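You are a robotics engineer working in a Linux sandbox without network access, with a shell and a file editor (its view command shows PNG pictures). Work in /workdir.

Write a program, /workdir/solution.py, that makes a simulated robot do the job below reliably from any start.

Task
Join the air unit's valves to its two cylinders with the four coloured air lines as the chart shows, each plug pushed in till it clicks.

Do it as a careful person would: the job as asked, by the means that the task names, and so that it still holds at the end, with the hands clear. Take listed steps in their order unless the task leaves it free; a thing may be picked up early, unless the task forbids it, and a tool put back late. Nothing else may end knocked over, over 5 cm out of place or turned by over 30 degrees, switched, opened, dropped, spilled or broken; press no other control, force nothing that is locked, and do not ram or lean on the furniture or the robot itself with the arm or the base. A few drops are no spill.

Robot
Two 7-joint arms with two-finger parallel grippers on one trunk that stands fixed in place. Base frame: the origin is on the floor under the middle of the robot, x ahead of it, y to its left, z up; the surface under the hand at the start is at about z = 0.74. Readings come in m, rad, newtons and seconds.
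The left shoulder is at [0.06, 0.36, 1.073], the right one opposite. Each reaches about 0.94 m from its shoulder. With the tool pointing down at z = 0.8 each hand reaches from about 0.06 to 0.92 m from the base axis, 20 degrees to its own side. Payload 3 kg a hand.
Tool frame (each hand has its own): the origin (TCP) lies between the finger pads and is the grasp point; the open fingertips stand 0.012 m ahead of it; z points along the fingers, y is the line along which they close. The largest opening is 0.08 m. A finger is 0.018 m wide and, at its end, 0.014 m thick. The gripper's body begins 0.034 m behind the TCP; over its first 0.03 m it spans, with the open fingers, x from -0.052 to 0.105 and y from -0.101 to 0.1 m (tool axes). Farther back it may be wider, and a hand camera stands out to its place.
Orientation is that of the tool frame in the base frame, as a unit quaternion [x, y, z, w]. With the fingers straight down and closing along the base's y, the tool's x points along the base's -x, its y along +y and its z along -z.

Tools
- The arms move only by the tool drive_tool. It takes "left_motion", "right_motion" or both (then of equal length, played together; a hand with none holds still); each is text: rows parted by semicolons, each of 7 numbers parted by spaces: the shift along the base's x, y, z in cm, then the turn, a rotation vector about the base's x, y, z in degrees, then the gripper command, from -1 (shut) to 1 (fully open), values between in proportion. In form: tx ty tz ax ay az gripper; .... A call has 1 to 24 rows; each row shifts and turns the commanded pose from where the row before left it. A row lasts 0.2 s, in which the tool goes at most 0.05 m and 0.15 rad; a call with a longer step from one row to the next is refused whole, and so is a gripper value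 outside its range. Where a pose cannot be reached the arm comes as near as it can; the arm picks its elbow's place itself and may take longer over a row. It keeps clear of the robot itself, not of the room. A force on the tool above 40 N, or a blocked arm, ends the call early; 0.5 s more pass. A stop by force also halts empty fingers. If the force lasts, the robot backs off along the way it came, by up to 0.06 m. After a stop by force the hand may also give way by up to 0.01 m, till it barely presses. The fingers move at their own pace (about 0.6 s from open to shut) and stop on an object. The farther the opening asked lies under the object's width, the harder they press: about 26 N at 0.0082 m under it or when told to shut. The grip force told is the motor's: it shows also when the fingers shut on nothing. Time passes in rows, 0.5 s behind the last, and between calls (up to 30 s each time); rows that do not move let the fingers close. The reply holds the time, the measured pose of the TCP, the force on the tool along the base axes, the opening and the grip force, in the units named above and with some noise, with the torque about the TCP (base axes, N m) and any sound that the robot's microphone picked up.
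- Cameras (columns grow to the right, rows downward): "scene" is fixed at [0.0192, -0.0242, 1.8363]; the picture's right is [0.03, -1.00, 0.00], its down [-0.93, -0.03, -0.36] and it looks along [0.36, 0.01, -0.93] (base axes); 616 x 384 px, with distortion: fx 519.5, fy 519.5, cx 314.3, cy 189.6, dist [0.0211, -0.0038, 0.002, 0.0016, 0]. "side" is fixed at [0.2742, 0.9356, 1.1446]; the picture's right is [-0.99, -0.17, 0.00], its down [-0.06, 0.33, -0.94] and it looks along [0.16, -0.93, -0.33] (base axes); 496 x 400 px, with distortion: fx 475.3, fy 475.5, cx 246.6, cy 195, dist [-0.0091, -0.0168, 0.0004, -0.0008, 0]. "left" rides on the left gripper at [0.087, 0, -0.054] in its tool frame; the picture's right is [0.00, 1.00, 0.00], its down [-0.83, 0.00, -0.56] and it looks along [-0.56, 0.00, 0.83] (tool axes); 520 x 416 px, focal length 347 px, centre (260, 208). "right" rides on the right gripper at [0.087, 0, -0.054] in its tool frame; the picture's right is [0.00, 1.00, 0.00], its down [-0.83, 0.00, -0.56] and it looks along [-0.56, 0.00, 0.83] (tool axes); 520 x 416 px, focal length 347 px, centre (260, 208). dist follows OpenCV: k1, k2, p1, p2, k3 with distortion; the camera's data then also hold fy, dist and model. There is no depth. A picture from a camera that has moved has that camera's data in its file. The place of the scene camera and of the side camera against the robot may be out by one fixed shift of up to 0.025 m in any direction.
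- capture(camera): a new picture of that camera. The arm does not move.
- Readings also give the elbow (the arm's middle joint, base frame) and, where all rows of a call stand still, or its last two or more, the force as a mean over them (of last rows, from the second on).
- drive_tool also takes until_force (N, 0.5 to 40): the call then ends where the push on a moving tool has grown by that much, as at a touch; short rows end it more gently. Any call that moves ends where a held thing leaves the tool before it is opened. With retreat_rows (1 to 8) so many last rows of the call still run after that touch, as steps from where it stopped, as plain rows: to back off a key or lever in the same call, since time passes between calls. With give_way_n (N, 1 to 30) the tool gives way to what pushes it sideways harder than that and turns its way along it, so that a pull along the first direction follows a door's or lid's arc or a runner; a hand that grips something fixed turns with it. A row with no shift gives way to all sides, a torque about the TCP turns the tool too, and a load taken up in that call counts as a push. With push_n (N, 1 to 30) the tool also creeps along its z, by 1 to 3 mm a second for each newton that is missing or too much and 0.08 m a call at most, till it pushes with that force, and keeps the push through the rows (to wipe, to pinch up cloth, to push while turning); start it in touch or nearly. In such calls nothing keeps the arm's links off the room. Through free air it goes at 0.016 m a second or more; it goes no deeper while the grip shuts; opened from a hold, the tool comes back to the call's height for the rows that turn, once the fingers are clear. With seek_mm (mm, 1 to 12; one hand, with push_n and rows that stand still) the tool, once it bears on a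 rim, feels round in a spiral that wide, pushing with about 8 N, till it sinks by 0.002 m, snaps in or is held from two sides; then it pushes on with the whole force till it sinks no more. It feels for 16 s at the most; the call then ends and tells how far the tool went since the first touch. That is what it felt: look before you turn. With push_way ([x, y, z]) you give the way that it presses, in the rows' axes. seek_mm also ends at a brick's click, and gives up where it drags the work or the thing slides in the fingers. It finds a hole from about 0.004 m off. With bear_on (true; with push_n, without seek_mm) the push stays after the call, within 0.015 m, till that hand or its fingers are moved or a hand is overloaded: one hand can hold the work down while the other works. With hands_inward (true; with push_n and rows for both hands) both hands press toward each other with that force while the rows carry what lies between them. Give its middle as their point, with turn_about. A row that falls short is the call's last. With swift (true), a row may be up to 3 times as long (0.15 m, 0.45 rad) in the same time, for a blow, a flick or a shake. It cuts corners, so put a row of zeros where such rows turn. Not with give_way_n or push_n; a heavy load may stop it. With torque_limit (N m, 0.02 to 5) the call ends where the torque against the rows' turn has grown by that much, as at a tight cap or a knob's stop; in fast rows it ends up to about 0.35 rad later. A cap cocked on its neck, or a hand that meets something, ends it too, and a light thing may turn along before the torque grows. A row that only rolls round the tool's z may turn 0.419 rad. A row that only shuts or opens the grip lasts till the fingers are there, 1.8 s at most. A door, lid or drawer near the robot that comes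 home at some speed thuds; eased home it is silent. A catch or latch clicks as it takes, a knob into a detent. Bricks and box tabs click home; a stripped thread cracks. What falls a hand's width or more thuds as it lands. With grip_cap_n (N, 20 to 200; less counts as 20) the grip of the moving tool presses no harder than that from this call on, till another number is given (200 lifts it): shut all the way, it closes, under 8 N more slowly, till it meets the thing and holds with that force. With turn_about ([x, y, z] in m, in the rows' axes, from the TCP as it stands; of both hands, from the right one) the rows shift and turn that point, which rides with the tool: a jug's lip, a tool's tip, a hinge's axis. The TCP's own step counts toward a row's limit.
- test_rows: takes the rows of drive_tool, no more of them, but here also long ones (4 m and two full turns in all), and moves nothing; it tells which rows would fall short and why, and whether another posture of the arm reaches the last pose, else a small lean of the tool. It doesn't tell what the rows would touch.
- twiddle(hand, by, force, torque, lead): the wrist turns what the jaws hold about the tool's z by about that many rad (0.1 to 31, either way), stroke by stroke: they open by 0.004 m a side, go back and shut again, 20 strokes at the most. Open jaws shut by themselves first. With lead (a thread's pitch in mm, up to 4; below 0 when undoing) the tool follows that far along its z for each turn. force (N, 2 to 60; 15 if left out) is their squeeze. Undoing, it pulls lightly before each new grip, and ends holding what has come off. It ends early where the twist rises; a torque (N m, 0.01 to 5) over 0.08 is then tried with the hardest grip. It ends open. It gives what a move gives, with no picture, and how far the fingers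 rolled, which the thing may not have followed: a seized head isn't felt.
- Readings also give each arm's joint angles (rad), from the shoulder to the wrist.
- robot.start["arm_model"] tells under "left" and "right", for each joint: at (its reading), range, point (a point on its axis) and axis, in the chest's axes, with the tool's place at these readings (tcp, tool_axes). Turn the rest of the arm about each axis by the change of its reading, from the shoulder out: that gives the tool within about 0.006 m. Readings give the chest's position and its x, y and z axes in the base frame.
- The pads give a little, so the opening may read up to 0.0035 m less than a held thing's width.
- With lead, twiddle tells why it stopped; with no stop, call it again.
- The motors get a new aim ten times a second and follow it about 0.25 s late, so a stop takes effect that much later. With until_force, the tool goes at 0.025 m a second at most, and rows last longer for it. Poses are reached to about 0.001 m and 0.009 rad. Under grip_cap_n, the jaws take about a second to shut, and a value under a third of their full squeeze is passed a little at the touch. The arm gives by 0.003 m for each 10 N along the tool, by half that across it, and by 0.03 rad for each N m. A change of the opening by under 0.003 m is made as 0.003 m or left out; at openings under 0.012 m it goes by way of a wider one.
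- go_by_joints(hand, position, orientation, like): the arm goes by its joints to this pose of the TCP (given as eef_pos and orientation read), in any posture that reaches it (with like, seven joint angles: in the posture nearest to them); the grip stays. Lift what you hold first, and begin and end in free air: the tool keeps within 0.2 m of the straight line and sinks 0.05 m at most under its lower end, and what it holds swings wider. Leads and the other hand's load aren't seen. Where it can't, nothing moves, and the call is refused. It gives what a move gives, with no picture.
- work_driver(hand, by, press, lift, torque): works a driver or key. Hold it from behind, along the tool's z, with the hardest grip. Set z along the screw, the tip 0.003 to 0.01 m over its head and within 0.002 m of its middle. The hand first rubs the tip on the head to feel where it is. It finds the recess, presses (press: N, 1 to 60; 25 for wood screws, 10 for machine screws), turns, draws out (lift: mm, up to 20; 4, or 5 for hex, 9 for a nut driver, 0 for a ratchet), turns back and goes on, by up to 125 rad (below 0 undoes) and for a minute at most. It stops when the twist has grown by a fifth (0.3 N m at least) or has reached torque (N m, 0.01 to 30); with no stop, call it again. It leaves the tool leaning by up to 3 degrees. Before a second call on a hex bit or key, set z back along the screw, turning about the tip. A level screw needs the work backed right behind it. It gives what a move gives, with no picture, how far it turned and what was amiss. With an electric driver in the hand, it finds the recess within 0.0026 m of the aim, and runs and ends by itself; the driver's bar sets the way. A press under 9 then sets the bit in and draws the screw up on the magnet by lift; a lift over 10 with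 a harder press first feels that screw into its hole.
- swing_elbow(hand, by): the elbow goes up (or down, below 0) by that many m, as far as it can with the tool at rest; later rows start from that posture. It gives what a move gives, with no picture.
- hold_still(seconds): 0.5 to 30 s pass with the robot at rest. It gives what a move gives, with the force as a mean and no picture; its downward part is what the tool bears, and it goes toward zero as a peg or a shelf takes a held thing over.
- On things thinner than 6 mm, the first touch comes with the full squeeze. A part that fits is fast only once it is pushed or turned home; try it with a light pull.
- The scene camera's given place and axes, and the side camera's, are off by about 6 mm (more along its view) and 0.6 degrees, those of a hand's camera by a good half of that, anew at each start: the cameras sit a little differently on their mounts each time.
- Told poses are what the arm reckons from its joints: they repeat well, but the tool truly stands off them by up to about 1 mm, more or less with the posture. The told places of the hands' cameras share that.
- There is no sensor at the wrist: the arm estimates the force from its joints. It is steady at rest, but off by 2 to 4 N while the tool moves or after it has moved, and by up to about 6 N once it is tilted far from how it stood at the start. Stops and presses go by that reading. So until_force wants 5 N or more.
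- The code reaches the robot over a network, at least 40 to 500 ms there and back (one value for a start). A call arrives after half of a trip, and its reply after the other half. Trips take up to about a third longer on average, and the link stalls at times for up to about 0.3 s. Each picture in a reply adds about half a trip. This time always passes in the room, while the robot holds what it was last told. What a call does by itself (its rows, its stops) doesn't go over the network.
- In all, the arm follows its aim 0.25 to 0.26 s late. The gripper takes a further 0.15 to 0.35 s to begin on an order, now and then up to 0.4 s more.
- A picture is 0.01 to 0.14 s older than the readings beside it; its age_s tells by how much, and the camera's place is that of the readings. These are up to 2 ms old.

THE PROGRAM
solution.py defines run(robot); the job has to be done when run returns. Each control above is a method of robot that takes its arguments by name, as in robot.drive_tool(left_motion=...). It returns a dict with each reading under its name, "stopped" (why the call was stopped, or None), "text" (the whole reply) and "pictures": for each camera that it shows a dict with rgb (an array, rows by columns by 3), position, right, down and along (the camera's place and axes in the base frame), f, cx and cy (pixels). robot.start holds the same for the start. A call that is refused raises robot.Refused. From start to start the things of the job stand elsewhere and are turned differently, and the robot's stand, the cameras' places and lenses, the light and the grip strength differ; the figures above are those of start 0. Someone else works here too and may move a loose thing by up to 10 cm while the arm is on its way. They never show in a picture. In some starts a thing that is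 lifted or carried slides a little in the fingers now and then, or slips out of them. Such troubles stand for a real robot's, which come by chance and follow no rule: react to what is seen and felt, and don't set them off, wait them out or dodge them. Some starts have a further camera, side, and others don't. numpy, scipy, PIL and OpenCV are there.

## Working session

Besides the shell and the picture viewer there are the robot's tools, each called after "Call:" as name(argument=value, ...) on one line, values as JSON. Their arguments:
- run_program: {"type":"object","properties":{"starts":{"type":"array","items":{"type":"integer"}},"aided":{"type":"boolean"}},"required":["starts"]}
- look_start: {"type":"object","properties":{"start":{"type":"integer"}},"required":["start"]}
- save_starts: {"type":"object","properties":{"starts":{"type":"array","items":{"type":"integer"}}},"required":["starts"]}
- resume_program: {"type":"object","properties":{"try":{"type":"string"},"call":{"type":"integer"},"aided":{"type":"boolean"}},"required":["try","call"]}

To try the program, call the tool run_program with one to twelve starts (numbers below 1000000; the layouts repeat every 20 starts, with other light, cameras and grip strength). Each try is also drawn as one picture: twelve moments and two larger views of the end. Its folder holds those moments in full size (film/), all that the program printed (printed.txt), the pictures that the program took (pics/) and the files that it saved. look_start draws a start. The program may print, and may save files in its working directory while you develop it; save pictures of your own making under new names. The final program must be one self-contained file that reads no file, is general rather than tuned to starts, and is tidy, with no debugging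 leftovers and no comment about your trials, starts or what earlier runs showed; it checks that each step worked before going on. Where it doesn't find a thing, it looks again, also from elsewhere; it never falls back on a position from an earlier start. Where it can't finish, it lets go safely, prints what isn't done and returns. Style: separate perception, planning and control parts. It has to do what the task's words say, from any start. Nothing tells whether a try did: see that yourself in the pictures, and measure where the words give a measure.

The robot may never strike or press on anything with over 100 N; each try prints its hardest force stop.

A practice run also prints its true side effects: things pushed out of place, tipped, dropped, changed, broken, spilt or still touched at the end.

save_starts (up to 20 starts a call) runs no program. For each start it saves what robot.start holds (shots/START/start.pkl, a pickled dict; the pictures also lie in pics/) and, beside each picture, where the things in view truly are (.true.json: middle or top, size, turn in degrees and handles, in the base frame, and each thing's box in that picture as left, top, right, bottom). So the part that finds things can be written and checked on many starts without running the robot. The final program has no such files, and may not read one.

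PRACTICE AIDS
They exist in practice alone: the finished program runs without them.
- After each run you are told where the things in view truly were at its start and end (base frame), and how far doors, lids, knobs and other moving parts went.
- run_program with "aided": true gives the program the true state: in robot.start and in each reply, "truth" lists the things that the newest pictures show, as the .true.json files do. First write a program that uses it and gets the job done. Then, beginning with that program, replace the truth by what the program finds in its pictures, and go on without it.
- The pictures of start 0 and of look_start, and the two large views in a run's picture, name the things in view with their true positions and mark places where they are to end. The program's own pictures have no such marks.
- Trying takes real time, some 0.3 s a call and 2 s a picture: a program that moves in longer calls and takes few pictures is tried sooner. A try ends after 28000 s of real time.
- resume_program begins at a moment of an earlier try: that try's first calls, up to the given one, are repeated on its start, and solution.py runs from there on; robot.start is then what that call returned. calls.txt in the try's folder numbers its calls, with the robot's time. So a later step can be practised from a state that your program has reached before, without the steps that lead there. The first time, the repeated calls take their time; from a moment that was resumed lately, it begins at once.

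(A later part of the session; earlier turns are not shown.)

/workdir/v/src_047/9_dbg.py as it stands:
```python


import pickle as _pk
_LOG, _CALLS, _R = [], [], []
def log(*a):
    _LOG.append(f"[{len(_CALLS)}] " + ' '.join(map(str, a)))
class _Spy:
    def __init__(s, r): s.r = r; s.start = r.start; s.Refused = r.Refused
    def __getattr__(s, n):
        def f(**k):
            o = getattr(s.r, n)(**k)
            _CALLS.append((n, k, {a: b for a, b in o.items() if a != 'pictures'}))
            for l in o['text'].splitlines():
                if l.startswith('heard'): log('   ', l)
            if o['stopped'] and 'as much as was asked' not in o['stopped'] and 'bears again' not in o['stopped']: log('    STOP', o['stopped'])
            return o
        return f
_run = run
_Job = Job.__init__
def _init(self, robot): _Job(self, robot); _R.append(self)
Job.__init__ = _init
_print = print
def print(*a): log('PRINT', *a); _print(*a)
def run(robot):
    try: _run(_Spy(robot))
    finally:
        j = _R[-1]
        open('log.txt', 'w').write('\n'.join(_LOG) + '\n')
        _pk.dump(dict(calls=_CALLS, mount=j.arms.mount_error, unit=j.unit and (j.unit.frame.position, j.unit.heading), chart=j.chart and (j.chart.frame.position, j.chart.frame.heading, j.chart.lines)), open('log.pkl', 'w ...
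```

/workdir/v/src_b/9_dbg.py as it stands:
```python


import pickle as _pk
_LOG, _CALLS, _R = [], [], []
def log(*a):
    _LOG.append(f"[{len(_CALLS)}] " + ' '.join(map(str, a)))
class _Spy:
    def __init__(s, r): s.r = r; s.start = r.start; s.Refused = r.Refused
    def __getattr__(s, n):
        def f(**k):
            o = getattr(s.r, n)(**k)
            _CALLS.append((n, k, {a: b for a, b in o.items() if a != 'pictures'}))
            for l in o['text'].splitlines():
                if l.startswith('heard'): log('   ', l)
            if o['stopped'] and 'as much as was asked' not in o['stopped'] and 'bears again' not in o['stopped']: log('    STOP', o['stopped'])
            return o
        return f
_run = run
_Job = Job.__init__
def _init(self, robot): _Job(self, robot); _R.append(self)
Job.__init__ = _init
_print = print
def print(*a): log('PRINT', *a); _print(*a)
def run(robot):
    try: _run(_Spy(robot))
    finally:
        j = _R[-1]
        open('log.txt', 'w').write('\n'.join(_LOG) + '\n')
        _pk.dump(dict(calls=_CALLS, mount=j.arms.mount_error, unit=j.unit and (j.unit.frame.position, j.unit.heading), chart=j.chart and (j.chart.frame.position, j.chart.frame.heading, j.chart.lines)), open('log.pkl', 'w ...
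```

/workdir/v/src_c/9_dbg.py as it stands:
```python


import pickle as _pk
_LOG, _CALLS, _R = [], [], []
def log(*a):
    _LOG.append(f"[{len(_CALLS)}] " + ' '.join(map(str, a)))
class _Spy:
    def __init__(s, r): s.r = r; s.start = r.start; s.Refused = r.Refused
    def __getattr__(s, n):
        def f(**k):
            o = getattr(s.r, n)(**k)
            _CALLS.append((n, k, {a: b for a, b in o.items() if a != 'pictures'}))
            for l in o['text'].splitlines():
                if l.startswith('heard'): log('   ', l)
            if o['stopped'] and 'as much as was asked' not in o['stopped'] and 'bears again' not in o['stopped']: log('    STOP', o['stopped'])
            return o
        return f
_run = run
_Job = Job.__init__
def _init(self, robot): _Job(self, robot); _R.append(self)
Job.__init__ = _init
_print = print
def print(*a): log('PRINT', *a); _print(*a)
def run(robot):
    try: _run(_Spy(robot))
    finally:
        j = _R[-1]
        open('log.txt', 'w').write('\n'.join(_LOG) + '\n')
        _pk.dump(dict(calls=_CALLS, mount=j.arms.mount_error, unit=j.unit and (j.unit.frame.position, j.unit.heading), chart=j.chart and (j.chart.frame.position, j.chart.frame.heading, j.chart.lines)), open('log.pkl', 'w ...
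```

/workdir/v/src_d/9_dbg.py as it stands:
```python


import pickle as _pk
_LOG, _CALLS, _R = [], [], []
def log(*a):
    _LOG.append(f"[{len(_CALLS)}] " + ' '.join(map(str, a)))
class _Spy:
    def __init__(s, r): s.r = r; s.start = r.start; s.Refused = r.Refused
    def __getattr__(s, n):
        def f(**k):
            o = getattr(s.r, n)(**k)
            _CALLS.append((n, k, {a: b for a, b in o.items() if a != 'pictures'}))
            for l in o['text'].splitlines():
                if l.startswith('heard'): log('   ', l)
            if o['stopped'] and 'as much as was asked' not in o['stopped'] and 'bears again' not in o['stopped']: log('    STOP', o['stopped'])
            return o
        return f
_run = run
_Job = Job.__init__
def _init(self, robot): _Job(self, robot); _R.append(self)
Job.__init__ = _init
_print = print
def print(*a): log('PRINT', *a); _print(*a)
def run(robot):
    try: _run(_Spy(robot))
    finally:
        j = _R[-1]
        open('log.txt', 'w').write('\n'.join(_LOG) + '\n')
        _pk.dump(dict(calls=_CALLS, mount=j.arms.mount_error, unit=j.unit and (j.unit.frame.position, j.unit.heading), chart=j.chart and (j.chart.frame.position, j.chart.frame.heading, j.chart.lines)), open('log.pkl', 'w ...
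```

```bash
cd /workdir && ls && wc -l src/* && cat src/4_job*
```

```text
__pycache__
base.py
build.sh
cl.py
crop.py
dev.py
dr.py
exp1.py
exp2.py
exp3.py
exp4.py
exp5.py
expA.py
expB.py
expH.py
expL.py
expR.py
expS.py
fing.py
geo.py
lay.py
m1.py
mkex2.py
mkexp.sh
mkres.py
mkstate.py
mont.py
padfit.py
pics
pm.py
rep.py
runs
shots
show.py
solution.py
src
st1.py
start0
stress.py
t1.py
t10.py
t11.py
t12.py
t13.py
t14.py
t15.py
t16.py
t17.py
t18.py
t19.py
t2.py
t20.py
t21.py
t22.py
t23.py
t24.py
t25.py
t26.py
t27.py
t28.py
t29.py
t3.py
t30.py
t31.py
t32.py
t33.py
t34.py
t35.py
t36.py
t37.py
t38.py
t39.py
t4.py
t40.py
t41.py
t42.py
t43.py
t44.py
t45.py
t46.py
t47.py
t5.py
t6.py
t7.py
t8.py
t9.py
tr.py
v
  157 src/0_head.py
  555 src/1_see.py
  456 src/2_plan.py
  130 src/3_act.py
  394 src/4_job.py
   29 src/9_dbg.py
 1721 total
# ======================================================================================
# The job
# ======================================================================================

class Job:
    MOST_ROUNDS = 60
    # Where the left hand looks from, the right one opposite: (x, y, height over the table, lean in degrees).
    # The unit is sought from places in the base frame; the others are given in the unit's frame.
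    UNIT_LOOKOUTS = ((0.33, 0.30, 0.36, 0), (0.40, 0.18, 0.36, 0), (0.28, 0.18, 0.40, -5), (0.48, 0.25, 0.38, 0))
    LINE_LOOKOUTS = ((-0.14, 0.28, 0.39, -4), (-0.14, 0.46, 0.36, -14), (-0.08, 0.17, 0.33, -16),
                     (0.02, 0.42, 0.36, -6))
    CHART_LOOKOUTS = ((-0.05, 0.0, 0.41, 22), (0.0, 0.06, 0.40, 16), (-0.1, -0.06, 0.38, 26), (-0.1, 0.05, 0.43, 20))
    PORT_LOOKOUT = (-0.01, 0.15, 0.19, 0)

    def __init__(self, robot):
        self.arms = Arms(robot)
        self.unit = self.chart = None
        self.views = []
        self.held = {}
        self.filled_ports, self.ajar_ports = set(), set()
        self.earlier_moves = []
        self.presses = Counter()
        self.empty_searches = 0

    @property
    def room(self):
        return Room(self.unit, self.chart, self.filled_ports)

    def open_lines(self):
        return {colour: ports for colour, ports in self.chart.lines.items() if not self.filled_ports >= set(ports)}

    def pressable_ports(self):
        return [port for port in sorted(self.ajar_ports) if self.presses[port] < 2]

    def colour_at(self, port):
        return next(colour for colour, ports in self.chart.lines.items() if port in ports)

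    def do(self):
        self.find_unit()
        self.measure_unit()
        self.read_chart()
        for _ in range(self.MOST_ROUNDS):
            try:
                if not self.take_a_step():
                    break
            except Setback as setback:
                print(f"Setback: {setback}")
                self.recover()
        self.park()

    def take_a_step(self):
        """Does the next thing. Tells whether there may be more to do."""
        if self.pressable_ports():
            self.press_again(self.pressable_ports()[0])
        elif self.open_lines():
            move = self.choose_move()
            if move is None:
                self.empty_searches += 1
                return self.empty_searches < 2
            self.earlier_moves.append(move)
            (self.carry if isinstance(move, Carry) else self.drag)(move)
        else:
            self.inspect(self.look_with_both(*self.PORT_LOOKOUT))
            return bool(self.open_lines() or self.pressable_ports())
        return True

    def choose_move(self):
        """The best move, or None. Tubes are dragged where plugs can't be taken."""
        ends, room, moves = self.find_lines(), self.room, []
        for colour in ends:
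            carries = plan_carries(colour, ends, room)
            moves += carries
            failures = {id(move) for carry in carries for move in repeats(carry, self.earlier_moves)}
            if len(failures) >= 2 or all(carry.end.cover > 0.04 for carry in carries):
                spots = find_tube_spots(self.views, colour, self.unit, self.chart, self.filled_ports, ends[colour])
                moves += plan_drags(spots, ends, room, self.views)
                moves += [drag for end in ends[colour] for drag in plan_nudges(end, ends, room, self.views)]
        log('moves', [(*m.key, round(float(m.cost), 1), round(float(cost_after(m, self.earlier_moves)), 1)) for m in sorted(moves, key=lambda move: cost_after(move, self.earlier_moves))[:4]])
        return min(moves, key=lambda move: cost_after(move, self.earlier_moves), default=None)

    def unfinished(self):
        """What is not done, in words."""
        if self.chart is None:
            return ["no line is joined"]
        return [f"the {self.colour_at(port)} plug is not {'fully ' * (port in self.ajar_ports)}in {name}"
                for port, name in enumerate(PORT_NAMES) if port not in self.filled_ports or port in self.ajar_ports]

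    # ---- Getting about ----------------------------------------------------------------

    def travel(self, targets, **options):
        """Takes each hand to its target: together, or one after the other where their ways come close."""
        starts = {hand: self.arms.pose(hand) for hand in targets}
        for hands in order_of_travel(starts, targets):
            self.arms.go({hand: self.room.route(hand, starts[hand], targets[hand]) for hand in hands}, **options)

    def travel_alone(self, hand, target):
        """Takes this hand there while the other one goes out of its way."""
        other = HANDS[hand == "left"]
        self.travel({hand: target, other: self.room.parking(other, target)}, settle=1)

    def look_with_both(self, x, y, height, lean):
        lookouts = {hand: self.room.spot(x, y * SIDES[hand], height, lean=np.radians(lean)) for hand in HANDS}
        self.travel(lookouts, settle=1)
        return [self.arms.look(hand) for hand in HANDS]

    def park(self):
        """Takes both hands clear of the work; an arm that can't get there along a line goes by its joints."""
        for hand in sorted(HANDS, key=lambda hand: -SIDES[hand] * self.arms.pose(hand).position[1]):
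            try:
                self.travel({hand: self.room.parking(hand)})
            except Setback:
                self.arms.follow({hand: [self.room.raised(self.arms.pose(hand), HANG_HEIGHT)]})
                self.arms.unwind(hand, self.room.parking(hand))

    def recover(self):
        """Frees the hands and looks at what is in the ports."""
        try:
            self.let_go()
            self.park()
            self.inspect(self.look_with_both(*self.PORT_LOOKOUT))
        except Setback as setback:
            print(f"Setback: {setback}")

    # ---- Looking ----------------------------------------------------------------------

    def find_unit(self):
        arms = self.arms
        snapshots = {hand: [arms.snapshot(hand)] for hand in HANDS}
        for x, y, height, lean in self.UNIT_LOOKOUTS:
            arms.go({hand: [tool_pose([x, y * SIDES[hand], NOMINAL_TABLE + height], 0.0, np.radians(lean))]
                     for hand in HANDS}, settle=1)
            errors = {}
            for hand in HANDS:
                snapshots[hand].append(arms.snapshot(hand))
                errors[hand] = find_mount_error([View(*snapshot, np.zeros(4)) for snapshot in snapshots[hand]])
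            arms.mount_error.update({hand: error for hand, error in errors.items() if error is not None})
            self.unit = find_unit([View(*snapshots[hand][-1], arms.mount_error[hand]) for hand in HANDS]) or self.unit
            if self.unit and all(error is not None for error in errors.values()):
                return
        if self.unit is None:
            raise Setback("the air unit was not found")

    def measure_unit(self):
        for x, y, height in ((-0.05, 0.15, 0.15), (-0.03, 0.17, 0.12), (-0.07, 0.16, 0.18)):
            views = self.look_with_both(x, y, height, 0)
            unit, ports = refine_unit(self.unit, views, 0.012)
            unit, ports = refine_unit(unit, views, 0.004)
            log('unit', self.unit.frame.position.round(4), '->', unit.frame.position.round(4), round(np.degrees(unit.heading), 2), ports)
            if len(ports) >= 4:
                self.unit = steadied_depth(unit, views)
                return
        raise Setback("the unit's ports were not seen clearly")

    def read_chart(self):
        for hand, (x, y, height, lean) in product(HANDS, self.CHART_LOOKOUTS):
            self.travel_alone(hand, self.room.spot(x, y * SIDES[hand], height, lean=np.radians(lean)))
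            self.chart = read_chart(self.arms.look(hand), self.unit.table)
            if self.chart:
                log('chart', self.unit.frame.to_local(self.chart.frame.position).round(3), round(np.degrees(self.chart.frame.heading)), self.chart.lines)
                return
        raise Setback("the chart could not be read")

    def loose_ends(self, views):
        return {colour: find_loose_ends(views, colour, self.unit, self.chart, self.filled_ports)
                for colour in self.open_lines()}

    def find_lines(self):
        """The loose ends of each unfinished line, from as many lookouts as it takes to see them all."""
        self.views = []
        for lookout in self.LINE_LOOKOUTS:
            self.views += self.look_with_both(*lookout)
            if lookout is self.LINE_LOOKOUTS[0]:
                for hand in HANDS:
                    self.arms.raise_elbow(hand)
            ends = self.loose_ends(self.views)
            log('ends', {c: [(*self.unit.frame.to_local(e.plug.centre)[:2].round(3).tolist(), round(np.degrees(e.plug.heading))) for e in E] for c, E in ends.items()})
            if all(len(ends[colour]) >= len(set(self.chart.lines[colour]) - self.filled_ports) for colour in ends):
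                break
        return ends

    def inspect(self, views):
        """Notes the ports whose plugs these views show to be out again, or not quite home."""
        for port in sorted(self.filled_ports):
            gaps = [find_port_gap(view, self.unit, port, self.colour_at(port)) for view in views]
            gaps = [gap for gap in gaps if gap is not None]
            log('gap', port, np.round(np.array(gaps) * 1000, 1)) if any(v.shows([self.unit.port(port)])[0] for v in views) else 0
            if gaps and min(gaps) > (0.0025 if self.arms.pops else 0.004):
                self.ajar_ports.add(port)
            elif gaps:
                self.ajar_ports.discard(port)
            elif any(find_port_hole(view, self.unit, port, 0.002) is not None for view in views):
                print(f"The plug has come out of {PORT_NAMES[port]}")
                self.filled_ports.remove(port)
                self.ajar_ports.discard(port)

    # ---- Handling one line ------------------------------------------------------------

    def carry(self, move):
        arms, hand, colour = self.arms, move.hand, move.end.plug.colour
        grasp = self.pick_up(move)
        if move.port is None or grasp.lean < 0:
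            self.lay_down(hand, colour)
            return
        # The tube may catch on a rod, or a line that crosses over the plug may have got between the fingers.
        guard = {"until_force": 10} if move.under_rod or move.end.cover > 0.02 else {}
        if move.landing:
            *rising, hanging, high, in_front = lifting_route(self.room, grasp.pose, move.under_rod)
            arms.go({hand: rising}, speed=0.15, steady=True, **guard)
            # A plug that leaves the table slowly does not swing, and one that is caught is felt in time.
            for pose, speed in ((hanging, 0.012), (high, 0.025)):
                arms.go({hand: [pose]}, speed=speed, until_force=8)
                if arms.load(hand) > 7:
                    raise Setback(f"something holds the {colour} line down")
            arms.go({hand: [in_front, move.landing[0]]}, speed=0.18, steady=True)
            arms.go({hand: move.landing[1:]}, speed=0.12, steady=True)
        self.plug_in(hand, grasp, move.port, **guard)

    def pick_up(self, move):
        """Finds the plug again from close above it and takes it. Returns the grasp."""
        arms, hand, plug = self.arms, move.hand, move.end.plug
        arms.asked_opening[hand] = 0.04
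        above = move.grasp.pose.shifted(HOVER * UP)
        self.travel_alone(hand, tool_pose(above.position, above.heading, min(move.grasp.lean, LEAN)))
        view = arms.look(hand)
        ends = self.loose_ends([view])
        near = [end.plug for end in ends[plug.colour] if np.linalg.norm(end.plug.centre - plug.centre) < 0.015
                and abs(wrapped(end.plug.heading - plug.heading)) < 0.5]
        seen = min(near, key=lambda other: np.linalg.norm(other.centre - plug.centre), default=None)
        seen = seen and refine_pitch(view, seen)
        grasp = seen and plan_grasp(hand, seen, view, self.room, neighbours_of(seen, ends), move.backward)
        if grasp is None:
            log('not taken', len(near), {c: len(e) for c, e in ends.items()})
            raise Setback(f"from close by, the {plug.colour} plug is not where it can be taken")
        log('grasp', plug.colour, 'moved', (1000 * (seen.centre - plug.centre)[:2]).round(1), 'pitch', round(np.degrees(seen.pitch)), 'skew', round(np.degrees(wrapped(grasp.pose.heading - seen.heading))), 'lean', round(np.degrees(grasp.lean)), 'open', round(grasp.opening, 3), 'cost', round(grasp.cost, 2), 'clear', round(self.room.clearance(grasp.pose, grasp.opening), 4), 'room', round(finger_room(grasp.pose, grasp.opening, neighbours_of(seen, ends)), 4), 'cover', round(move.end.cover, 3))
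        self.take(hand, grasp.pose, grasp.opening, plug.colour)
        self.check_grip(hand)
        return grasp

    def take(self, hand, pose, opening, colour, leeway=0.003):
        """Comes down to that pose, slowly at the end, and shuts the fingers."""
        arms = self.arms
        arms.asked_opening[hand] = opening
        arms.go({hand: [pose.shifted(0.025 * UP)]}, speed=0.12, settle=2)
        if not arms.follow({hand: [pose.shifted(0.004 * UP)]}, speed=0.025, until_force=8):
            arms.follow({hand: [pose]}, speed=0.007, until_force=6)
        log('down', bool(arms.reading['stopped']), (1000 * (arms.pose(hand).position - pose.position)).round(1))
        if arms.pose(hand).position[2] > pose.position[2] + leeway:
            raise Setback(f"the hand met something on its way down to the {colour} line")
        if arms.reading["stopped"] or abs(arms.load(hand)) > 7:
            # Fingers that bear on something jam as they shut.
            arms.follow({hand: [arms.pose(hand).shifted(0.0007 * UP)]}, settle=1)
        self.held[hand] = colour
        arms.set_opening(hand, 0.0)

    def check_grip(self, hand):
        if not 0.01 < self.arms.opening(hand) < 0.015:
            raise Setback(f"the fingers are {self.arms.opening(hand):.4f} m apart, which is not a plug's width")

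    def plug_in(self, hand, grasp, port, **guard):
        """Looks how the plug sits between the fingers, lines it up with the port and pushes it home."""
        arms, forward, colour = self.arms, direction(self.unit.heading), self.colour_at(port)
        before_port = self.room.spot(-0.055, PORT_OFFSETS[port], 0.075, lean=grasp.lean)
        for _ in range(2):
            self.travel({hand: before_port}, speed=0.12, settle=1, **guard)
            self.check_grip(hand)
            plug = find_held_plug(arms.look(hand), held_plug(arms.pose(hand), grasp, colour))
            log('held', plug and ((1000 * (plug_frame(plug).to_local(arms.pose(hand).position) - grasp.grip)).round(1), round(float(np.degrees(plug.pitch)), 1)))
            seat = plug and seating_pose(self.room, port, arms.pose(hand), grasp, plug)
            if seat is None:
                raise Setback(f"the {colour} plug has slid between the fingers")
            arms.go({hand: [seat.shifted(-0.032 * forward), seat.shifted(-0.025 * forward)]}, speed=0.06, settle=2)
            if self.press(hand, seat):
                self.leave_in_port(hand, port)
                return
            arms.go({hand: [arms.pose(hand).shifted(-0.025 * forward)]}, speed=0.03)
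        raise Setback(f"the {colour} plug did not click into {PORT_NAMES[port]}")

    def press(self, hand, seat):
        """Brings the held plug to a touch and pushes it on; on the rim it feels for the hole. Tells if it clicked."""
        arms, forward, clicks = self.arms, direction(self.unit.heading), self.arms.clicks
        arms.follow({hand: [seat]}, speed=0.012, until_force=7)
        log('touch', (1000 * (arms.pose(hand).position - seat.position)).round(1), arms.clicks - clicks, bool(arms.reading['stopped']))
        for force, rim in ((22, 0.0125), (30, 0.009)):
            if arms.clicks == clicks:
                self.check_grip(hand)
                arms.push(hand, forward, force, seek=(seat.position - arms.pose(hand).position) @ forward > rim)
                log('pushed', force, (1000 * (arms.pose(hand).position - seat.position)).round(1), arms.clicks - clicks)
        return arms.clicks > clicks

    def leave_in_port(self, hand, port):
        self.filled_ports.add(port)
        self.earlier_moves = [move for move in self.earlier_moves if move.key[0] != self.colour_at(port)]
        self.release(hand)
        self.travel({hand: self.room.spot(-0.01, PORT_OFFSETS[port], 0.15, lean=0.0)}, settle=2)
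        self.inspect([self.arms.look(hand)])

    def press_again(self, port):
        """Takes hold of a plug that stands out of its port and pushes it home."""
        self.presses[port] += 1
        seat = self.room.spot(-PLUG_SHOULDER - 0.006, PORT_OFFSETS[port], PORT_HEIGHT + 0.005)
        hand = min(HANDS, key=lambda hand: strain(hand, seat))
        self.arms.asked_opening[hand] = 0.024
        self.travel_alone(hand, seat.shifted(0.05 * UP))
        self.take(hand, seat, 0.024, self.colour_at(port))
        self.check_grip(hand)
        self.arms.push(hand, direction(self.unit.heading), 30)
        self.leave_in_port(hand, port)

    def drag(self, move):
        arms, hand = self.arms, move.hand
        arms.asked_opening[hand] = move.OPENING
        start = self.confirm_pinch(move)
        self.travel({hand: start.shifted(0.06 * UP)})
        self.take(hand, start, move.OPENING, move.spot.colour, leeway=0.006)
        log('pinch', move.spot.colour, self.unit.frame.to_local(start.position).round(3), round(np.degrees(start.heading)), self.unit.frame.to_local(move.end.position).round(3), round(np.degrees(move.end.heading)), 'rest', round(move.spot.rest, 3), 'opening', arms.opening(hand))
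        if not 0.0005 < arms.opening(hand) < 0.005:
            raise Setback(f"the fingers are {arms.opening(hand):.4f} m apart, which is not a tube's width")
        arms.follow({hand: dragging_route(self.room, hand, start, move.end)}, speed=0.025, until_force=7)
        self.release(hand)

    def confirm_pinch(self, move):
        """Finds the tube again in two looks from close above it. Returns the pose at which to pinch it."""
        hand, room, views = move.hand, self.room, []
        above = move.start.shifted(HOVER * UP)
        beside = max((above.shifted(shift * above.axes[:, 1]) for shift in (-0.06, 0.06)),
                     key=lambda pose: min(room.clearance(pose, move.OPENING), 0.03) - strain(hand, pose) / 10)
        for lookout in (beside, above):
            self.travel_alone(hand, lookout)
            views.append(self.arms.look(hand))
        spot = refine_tube_spot(move.spot, views)
        log('spot', move.spot.colour, self.unit.frame.to_local(move.spot.point).round(3), spot and self.unit.frame.to_local(spot.point).round(3))
        start = spot and pinch_pose(room, spot, move.start.heading)
        if start is None or room.clearance(start, move.OPENING) < 0.001:
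            raise Setback(f"from close by, the {move.spot.colour} tube is not where it can be pinched")
        return start

    def lay_down(self, hand, colour):
        arms, room = self.arms, self.room
        heading = arms.pose(hand).heading - self.unit.heading
        x, y, _ = free_spot(room, hand, self.views, colour, arms.pose(hand).position, heading)
        spot = room.spot(x, y, PLUG_RADIUS + 0.011, heading, np.clip(arms.pose(hand).lean, BACK_LEAN, LEAN))
        self.travel({hand: spot.shifted(0.02 * UP)}, speed=0.025, until_force=10)
        arms.follow({hand: [spot]}, speed=0.02, until_force=6)
        self.release(hand)

    def release(self, hand):
        """Opens the fingers and lifts them clear, feeling for a tube that clings to one."""
        arms = self.arms
        self.held.pop(hand, None)
        arms.set_opening(hand, 0.024)
        arms.follow({hand: [self.room.raised(arms.pose(hand), 0.09)]}, until_force=8, speed=0.025)
        arms.set_opening(hand, arms.FULL_OPENING)
        if arms.follow({hand: [self.room.raised(arms.pose(hand), HANG_HEIGHT)]}, until_force=8, speed=0.025):
            self.shed(hand)

    def shed(self, hand):
        arms = self.arms
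        for slack, *away in shedding_routes(self.room, hand, arms.pose(hand)):
            log('clinging', np.round(arms.reading[f'{hand}_contact_force'], 1), self.unit.frame.to_local(arms.pose(hand).position).round(3), round(np.degrees(arms.pose(hand).heading)))
            arms.follow({hand: [Pose(slack.position, arms.pose(hand).axes)]}, until_force=12, speed=0.025)
            arms.follow({hand: [slack]}, until_force=12, speed=0.025)
            log('turned', np.round(arms.reading[f'{hand}_contact_force'], 1), self.unit.frame.to_local(arms.pose(hand).position).round(3), round(np.degrees(arms.pose(hand).heading)), bool(arms.reading['stopped']))
            if not arms.follow({hand: away}, until_force=8, speed=0.025):
                return
        raise Entangled(f"a tube still clings to the {hand} hand")

    def let_go(self):
        """Frees the hands: a plug that is off the table is laid down, unless it has clicked into a port."""
        arms = self.arms
        for hand, colour in list(self.held.items()):
            x, y, z = self.unit.frame.to_local(arms.pose(hand).position)
            port = int(np.argmin(np.abs(PORT_OFFSETS - y)))
            at_port = -0.04 < x < 0 and z < 0.06 and abs(PORT_OFFSETS[port] - y) < 0.01
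            if arms.opening(hand) < 0.009 or z < 0.025 or (at_port and port in self.filled_ports):
                self.release(hand)
                continue
            if at_port:
                arms.follow({hand: [arms.pose(hand).shifted(-0.025 * direction(self.unit.heading))]}, speed=0.03)
            try:
                self.lay_down(hand, colour)
            except Setback:
                height = arms.pose(hand).position[2] - self.unit.table
                arms.follow({hand: [arms.pose(hand).shifted((0.02 - height) * UP)]}, speed=0.02, until_force=6)
                self.release(hand)


def run(robot):
    job = Job(robot)
    try:
        job.do()
    except (Setback, Entangled) as trouble:
        print(f"Stopped: {trouble}")
    unfinished = job.unfinished()
    print("Not done: " + "; ".join(unfinished) if unfinished else "All four lines are joined as the chart shows.")
```

```bash
cd /workdir && cat src/0_head* src/3_act* && cat build.sh
```

```text
"""Joins the air unit's valves to its cylinders with the four coloured air lines, as the chart shows.

Perception finds the unit, the chart, the plugs and the tubes in the pictures of the hand cameras.
Planning picks the next plug, the hand, the grasp and the route. Control moves the arms and listens for clicks.
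The job ties these together: it looks anew before each plug, and checks each grasp and each joint.

Lengths are in metres and angles in radians, in the base frame unless a name says otherwise.
"""
from collections import Counter
from dataclasses import dataclass, replace
from itertools import product

import cv2
import numpy as np
from scipy.ndimage import map_coordinates, maximum_filter
from scipy.optimize import least_squares, minimize
from scipy.spatial.transform import Rotation

HANDS = ("left", "right")
SIDES = {"left": 1, "right": -1}
UP = np.array([0.0, 0.0, 1.0])
NOMINAL_TABLE = 0.74
HUES = {"red": 2.0, "yellow": 46.0, "green": 138.0, "blue": 213.0}

# The unit's ports from left to right, and their places along its front.
PORT_NAMES = ("CLAMP IN", "CLAMP OUT", "1A", "1B", "2A", "2B", "LIFT OUT", "LIFT IN")
PORT_OFFSETS = np.array([0.196, 0.128, 0.057, 0.019, -0.019, -0.057, -0.128, -0.196])
PORT_HEIGHT = 0.042
VALVE_PORTS = (2, 3, 4, 5)
TABLE_DEPTH = 0.235             # from the ports to the table's front edge

# The chart draws the same row of ports as coloured dots. Its sheet leans back; the outline is
# given from the point on the table under the middle of that row.
CHART_DOTS = 0.87 * PORT_OFFSETS
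CHART_DOT_HEIGHT = 0.166
CHART_SHEET = np.array([[-0.09, -0.212, 0.0], [-0.09, 0.212, 0.0], [0.064, 0.212, 0.27], [0.064, -0.212, 0.27]])

# A plug's parts as (place along its axis, radius), counted from the middle of its coloured body.
PLUG_RADIUS, PLUG_TAIL, PLUG_SHOULDER = 0.007, -0.017, 0.017
PLUG_SLEEVE = ((PLUG_TAIL, 0.0025), (-0.011, 0.0033))
PLUG_BODY = ((-0.011, 0.006), (-0.009, PLUG_RADIUS), (0.011, PLUG_RADIUS))
PLUG_NUT = ((0.011, 0.0073), (PLUG_SHOULDER, 0.0073))
PLUG_AS_BALLS = ((-0.007, 0.007), (0.0, 0.007), (0.007, 0.007), (0.013, 0.0075), (0.022, 0.003), (0.028, 0.003))
TUBE_RADIUS = 0.002
TUBE_LENGTH = 0.29
TRACE_STEP = 0.007


def direction(heading, pitch=0.0):
    return np.array([np.cos(heading) * np.cos(pitch), np.sin(heading) * np.cos(pitch), np.sin(pitch)])


def wrapped(angle):
    return (angle + np.pi) % (2 * np.pi) - np.pi


def grid(*axes):
    return np.stack(np.meshgrid(*axes, indexing="ij"), axis=-1).reshape(-1, len(axes))


@dataclass(frozen=True)
class Pose:
    """A frame: its origin, and its axes as the columns of a matrix."""
    position: np.ndarray
    axes: np.ndarray

    def to_base(self, points):
        return self.position + np.asarray(points) @ self.axes.T

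    def to_local(self, points):
        return (np.asarray(points) - self.position) @ self.axes

    def shifted(self, shift):
        return Pose(self.position + shift, self.axes)

    @property
    def heading(self):
        """The way the frame faces, taken from its y axis, which points to its left."""
        return np.arctan2(-self.axes[0, 1], self.axes[1, 1])

    @property
    def lean(self):
        """Of a tool: how far its fingers are tipped forward."""
        return np.arcsin(self.axes[:, 2] @ direction(self.heading))


def upright_pose(position, heading):
    return Pose(np.asarray(position, float), Rotation.from_euler("z", heading).as_matrix())


def tool_pose(position, heading, lean=0.0):
    """Fingers down with the camera behind them; lean tips the fingers forward."""
    turn = Rotation.from_euler("ZY", [heading, -lean]).as_matrix()
    return Pose(np.asarray(position, float), turn @ np.diag([-1.0, 1.0, -1.0]))


@dataclass(frozen=True)
class Unit:
    """The air unit. Its frame lies on the table under the middle of the port faces, x into the ports."""
    frame: Pose

    @property
    def table(self):
        return self.frame.position[2]

    @property
    def heading(self):
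        return self.frame.heading

    def port(self, index):
        return self.frame.to_base([0.0, PORT_OFFSETS[index], PORT_HEIGHT])


@dataclass(frozen=True)
class Chart:
    """Where the chart stands, and for each colour the (valve port, cylinder port) that it asks for."""
    frame: Pose
    lines: dict


@dataclass(frozen=True)
class Plug:
    """A plug: the middle of its coloured body, and the way its stem points."""
    colour: str
    centre: np.ndarray
    heading: float
    pitch: float = 0.0

    @property
    def axis(self):
        return direction(self.heading, self.pitch)


@dataclass(frozen=True)
class LooseEnd:
    """A plug on the table, the view that shows it, and the tube as far as it could be followed.

    curl tells to which side of the plug the line bends, from 1 (left) to -1 (right).
    cover is the share of the space over the plug that other lines cross.
    """
    plug: Plug
    view: "View"
    tube: np.ndarray
    curl: float
    cover: float


@dataclass(frozen=True)
class TubeSpot:
    """A place on a tube. The tube runs on at that heading, for the length rest, to a loose plug."""
    colour: str
    point: np.ndarray
    heading: float
    rest: float
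    view: "View"


# ======================================================================================
# Control
# ======================================================================================

class Setback(Exception):
    """A step did not work; the message says what was seen or felt."""


class Entangled(Exception):
    """A hand can't be moved away without pulling on a tube."""


def steps_along(hand, poses, spacing):
    """The (shift, turn) of each row that takes the hand through these poses."""
    path = poses[:1]
    for pose in poses[1:]:
        repeated = np.allclose(pose.position, path[-1].position) and np.allclose(pose.axes, path[-1].axes)
        if pose is poses[-1] or not repeated:
            path += poses_between(hand, path[-1], pose, spacing)[1:]
    return [np.r_[end.position - start.position, Rotation.from_matrix(end.axes @ start.axes.T).as_rotvec()]
            for start, end in zip(path, path[1:])]


class Arms:
    """Both arms with their grippers, cameras and the microphone."""
    ROW_SECONDS = 0.2
    ROWS_PER_CALL = 24
    ROWS_PER_SWING = 6
    FULL_OPENING = 0.08
    GIVE_PER_NEWTON = 0.00036

    def __init__(self, robot):
        self.robot = robot
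        self.reading = robot.start
        self.asked_opening = {hand: self.FULL_OPENING for hand in HANDS}
        self.mount_error = {hand: np.zeros(4) for hand in HANDS}
        self.aim_ahead = {}
        self.clicks = self.pops = 0

    def pose(self, hand):
        return Pose(np.array(self.reading[f"{hand}_eef_pos"]),
                    Rotation.from_quat(self.reading[f"{hand}_orientation"]).as_matrix())

    def opening(self, hand):
        return self.reading[f"{hand}_opening"]

    def load(self, hand):
        """The force that pulls the tool down."""
        return -self.reading[f"{hand}_contact_force"][2]

    def snapshot(self, hand):
        """A new picture with the readings that belong to it."""
        return self.robot.capture(camera=hand)["pictures"][hand], self.pose(hand), self.opening(hand)

    def look(self, hand):
        return View(*self.snapshot(hand), self.mount_error[hand])

    def command(self, control, **arguments):
        """Calls one of the robot's controls, and keeps its readings and what was heard."""
        try:
            self.reading = control(**arguments)
        except self.robot.Refused as refusal:
            raise Setback(f"a move was refused: {refusal}") from refusal
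        heard = " ".join(line for line in self.reading["text"].splitlines() if line.startswith("heard"))
        self.clicks += "snap" in heard or "click" in heard
        self.pops += "pop" in heard

    def drive(self, steps, **options):
        """Plays each hand's steps, all hands together. Returns why that ended early, or None."""
        count = max(map(len, steps.values()))
        for first in range(0, count, self.ROWS_PER_CALL):
            motions = {}
            for hand, own in steps.items():
                rows = (own + [np.zeros(6)] * count)[first:min(first + self.ROWS_PER_CALL, count)]
                grip = 2 * self.asked_opening[hand] / self.FULL_OPENING - 1
                motions[f"{hand}_motion"] = "; ".join(
                    " ".join(f"{value:.4f}" for value in (*row[:3] * 100, *np.degrees(row[3:]), grip)) for row in rows)
            self.command(self.robot.drive_tool, **motions, **options)
            if self.reading["stopped"]:
                return self.reading["stopped"]
        return None

    def follow(self, routes, speed=0.22, settle=0, steady=False, **options):
        """Takes each hand through its poses. Returns why that ended early, or None.

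        With steady, each change of speed is spread over one swing of a hanging line, which keeps it calm.
        """
        steps = {}
        for hand, route in routes.items():
            own = steps_along(hand, [self.pose(hand), *route], speed * self.ROW_SECONDS)
            if steady:
                spread = np.ones(self.ROWS_PER_SWING) / self.ROWS_PER_SWING
                own = list(np.apply_along_axis(np.convolve, 0, np.array(own), spread))
            own[0] = own[0] - self.aim_ahead.pop(hand, 0.0)
            steps[hand] = own + [np.zeros(6)] * settle
        return self.drive(steps, **options)

    def go(self, routes, **options):
        """Like follow, for hands that have to arrive."""
        stopped = self.follow(routes, **options)
        for hand, route in routes.items():
            miss = np.linalg.norm(self.pose(hand).position - route[-1].position)
            if stopped or miss > 0.008:
                raise Setback(f"the {hand} hand ended {miss:.3f} m short ({stopped or 'no stop was told'})")

    def set_opening(self, hand, opening):
        self.asked_opening[hand] = opening
        self.drive({hand: [np.zeros(6)] * 3})

    def push(self, hand, way, force, seek=False):
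        """Presses straight that way; with seek, it first feels round for a hole.

        A plain push leaves the arm's aim ahead of the tool by as much as the arm gave. The next move takes that back.
        """
        options = {"seek_mm": 5} if seek else {}
        stopped = self.drive({hand: [np.zeros(6)] * 8}, push_n=force, push_way=way.tolist(), **options)
        self.aim_ahead[hand] = 0.0 if seek or stopped else np.r_[self.GIVE_PER_NEWTON * force * way, 0, 0, 0]

    def raise_elbow(self, hand):
        """Brings back an elbow that has swung aside, where it would come to meet the trunk."""
        if abs(self.reading[f"{hand}_joint angles"][4]) > 0.4:
            self.command(self.robot.swing_elbow, hand=hand, by=0.2)

    def unwind(self, hand, pose):
        """Goes to that pose by the joints, in the posture nearest to the one at the start."""
        self.command(self.robot.go_by_joints, hand=hand, position=pose.position.tolist(),
                     orientation=Rotation.from_matrix(pose.axes).as_quat().tolist(),
                     like=list(self.robot.start[f"{hand}_joint angles"]))


#!/bin/bash
# build.sh dbg | final
cd /workdir
if [ "$1" = final ]; then cat src/[0-4]_*.py | grep -v -E '^\s*log\(' > solution.py; else cat src/[0-4]_*.py src/9_dbg.py > solution.py; fi
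python3 -m py_compile solution.py && wc -l solution.py
```

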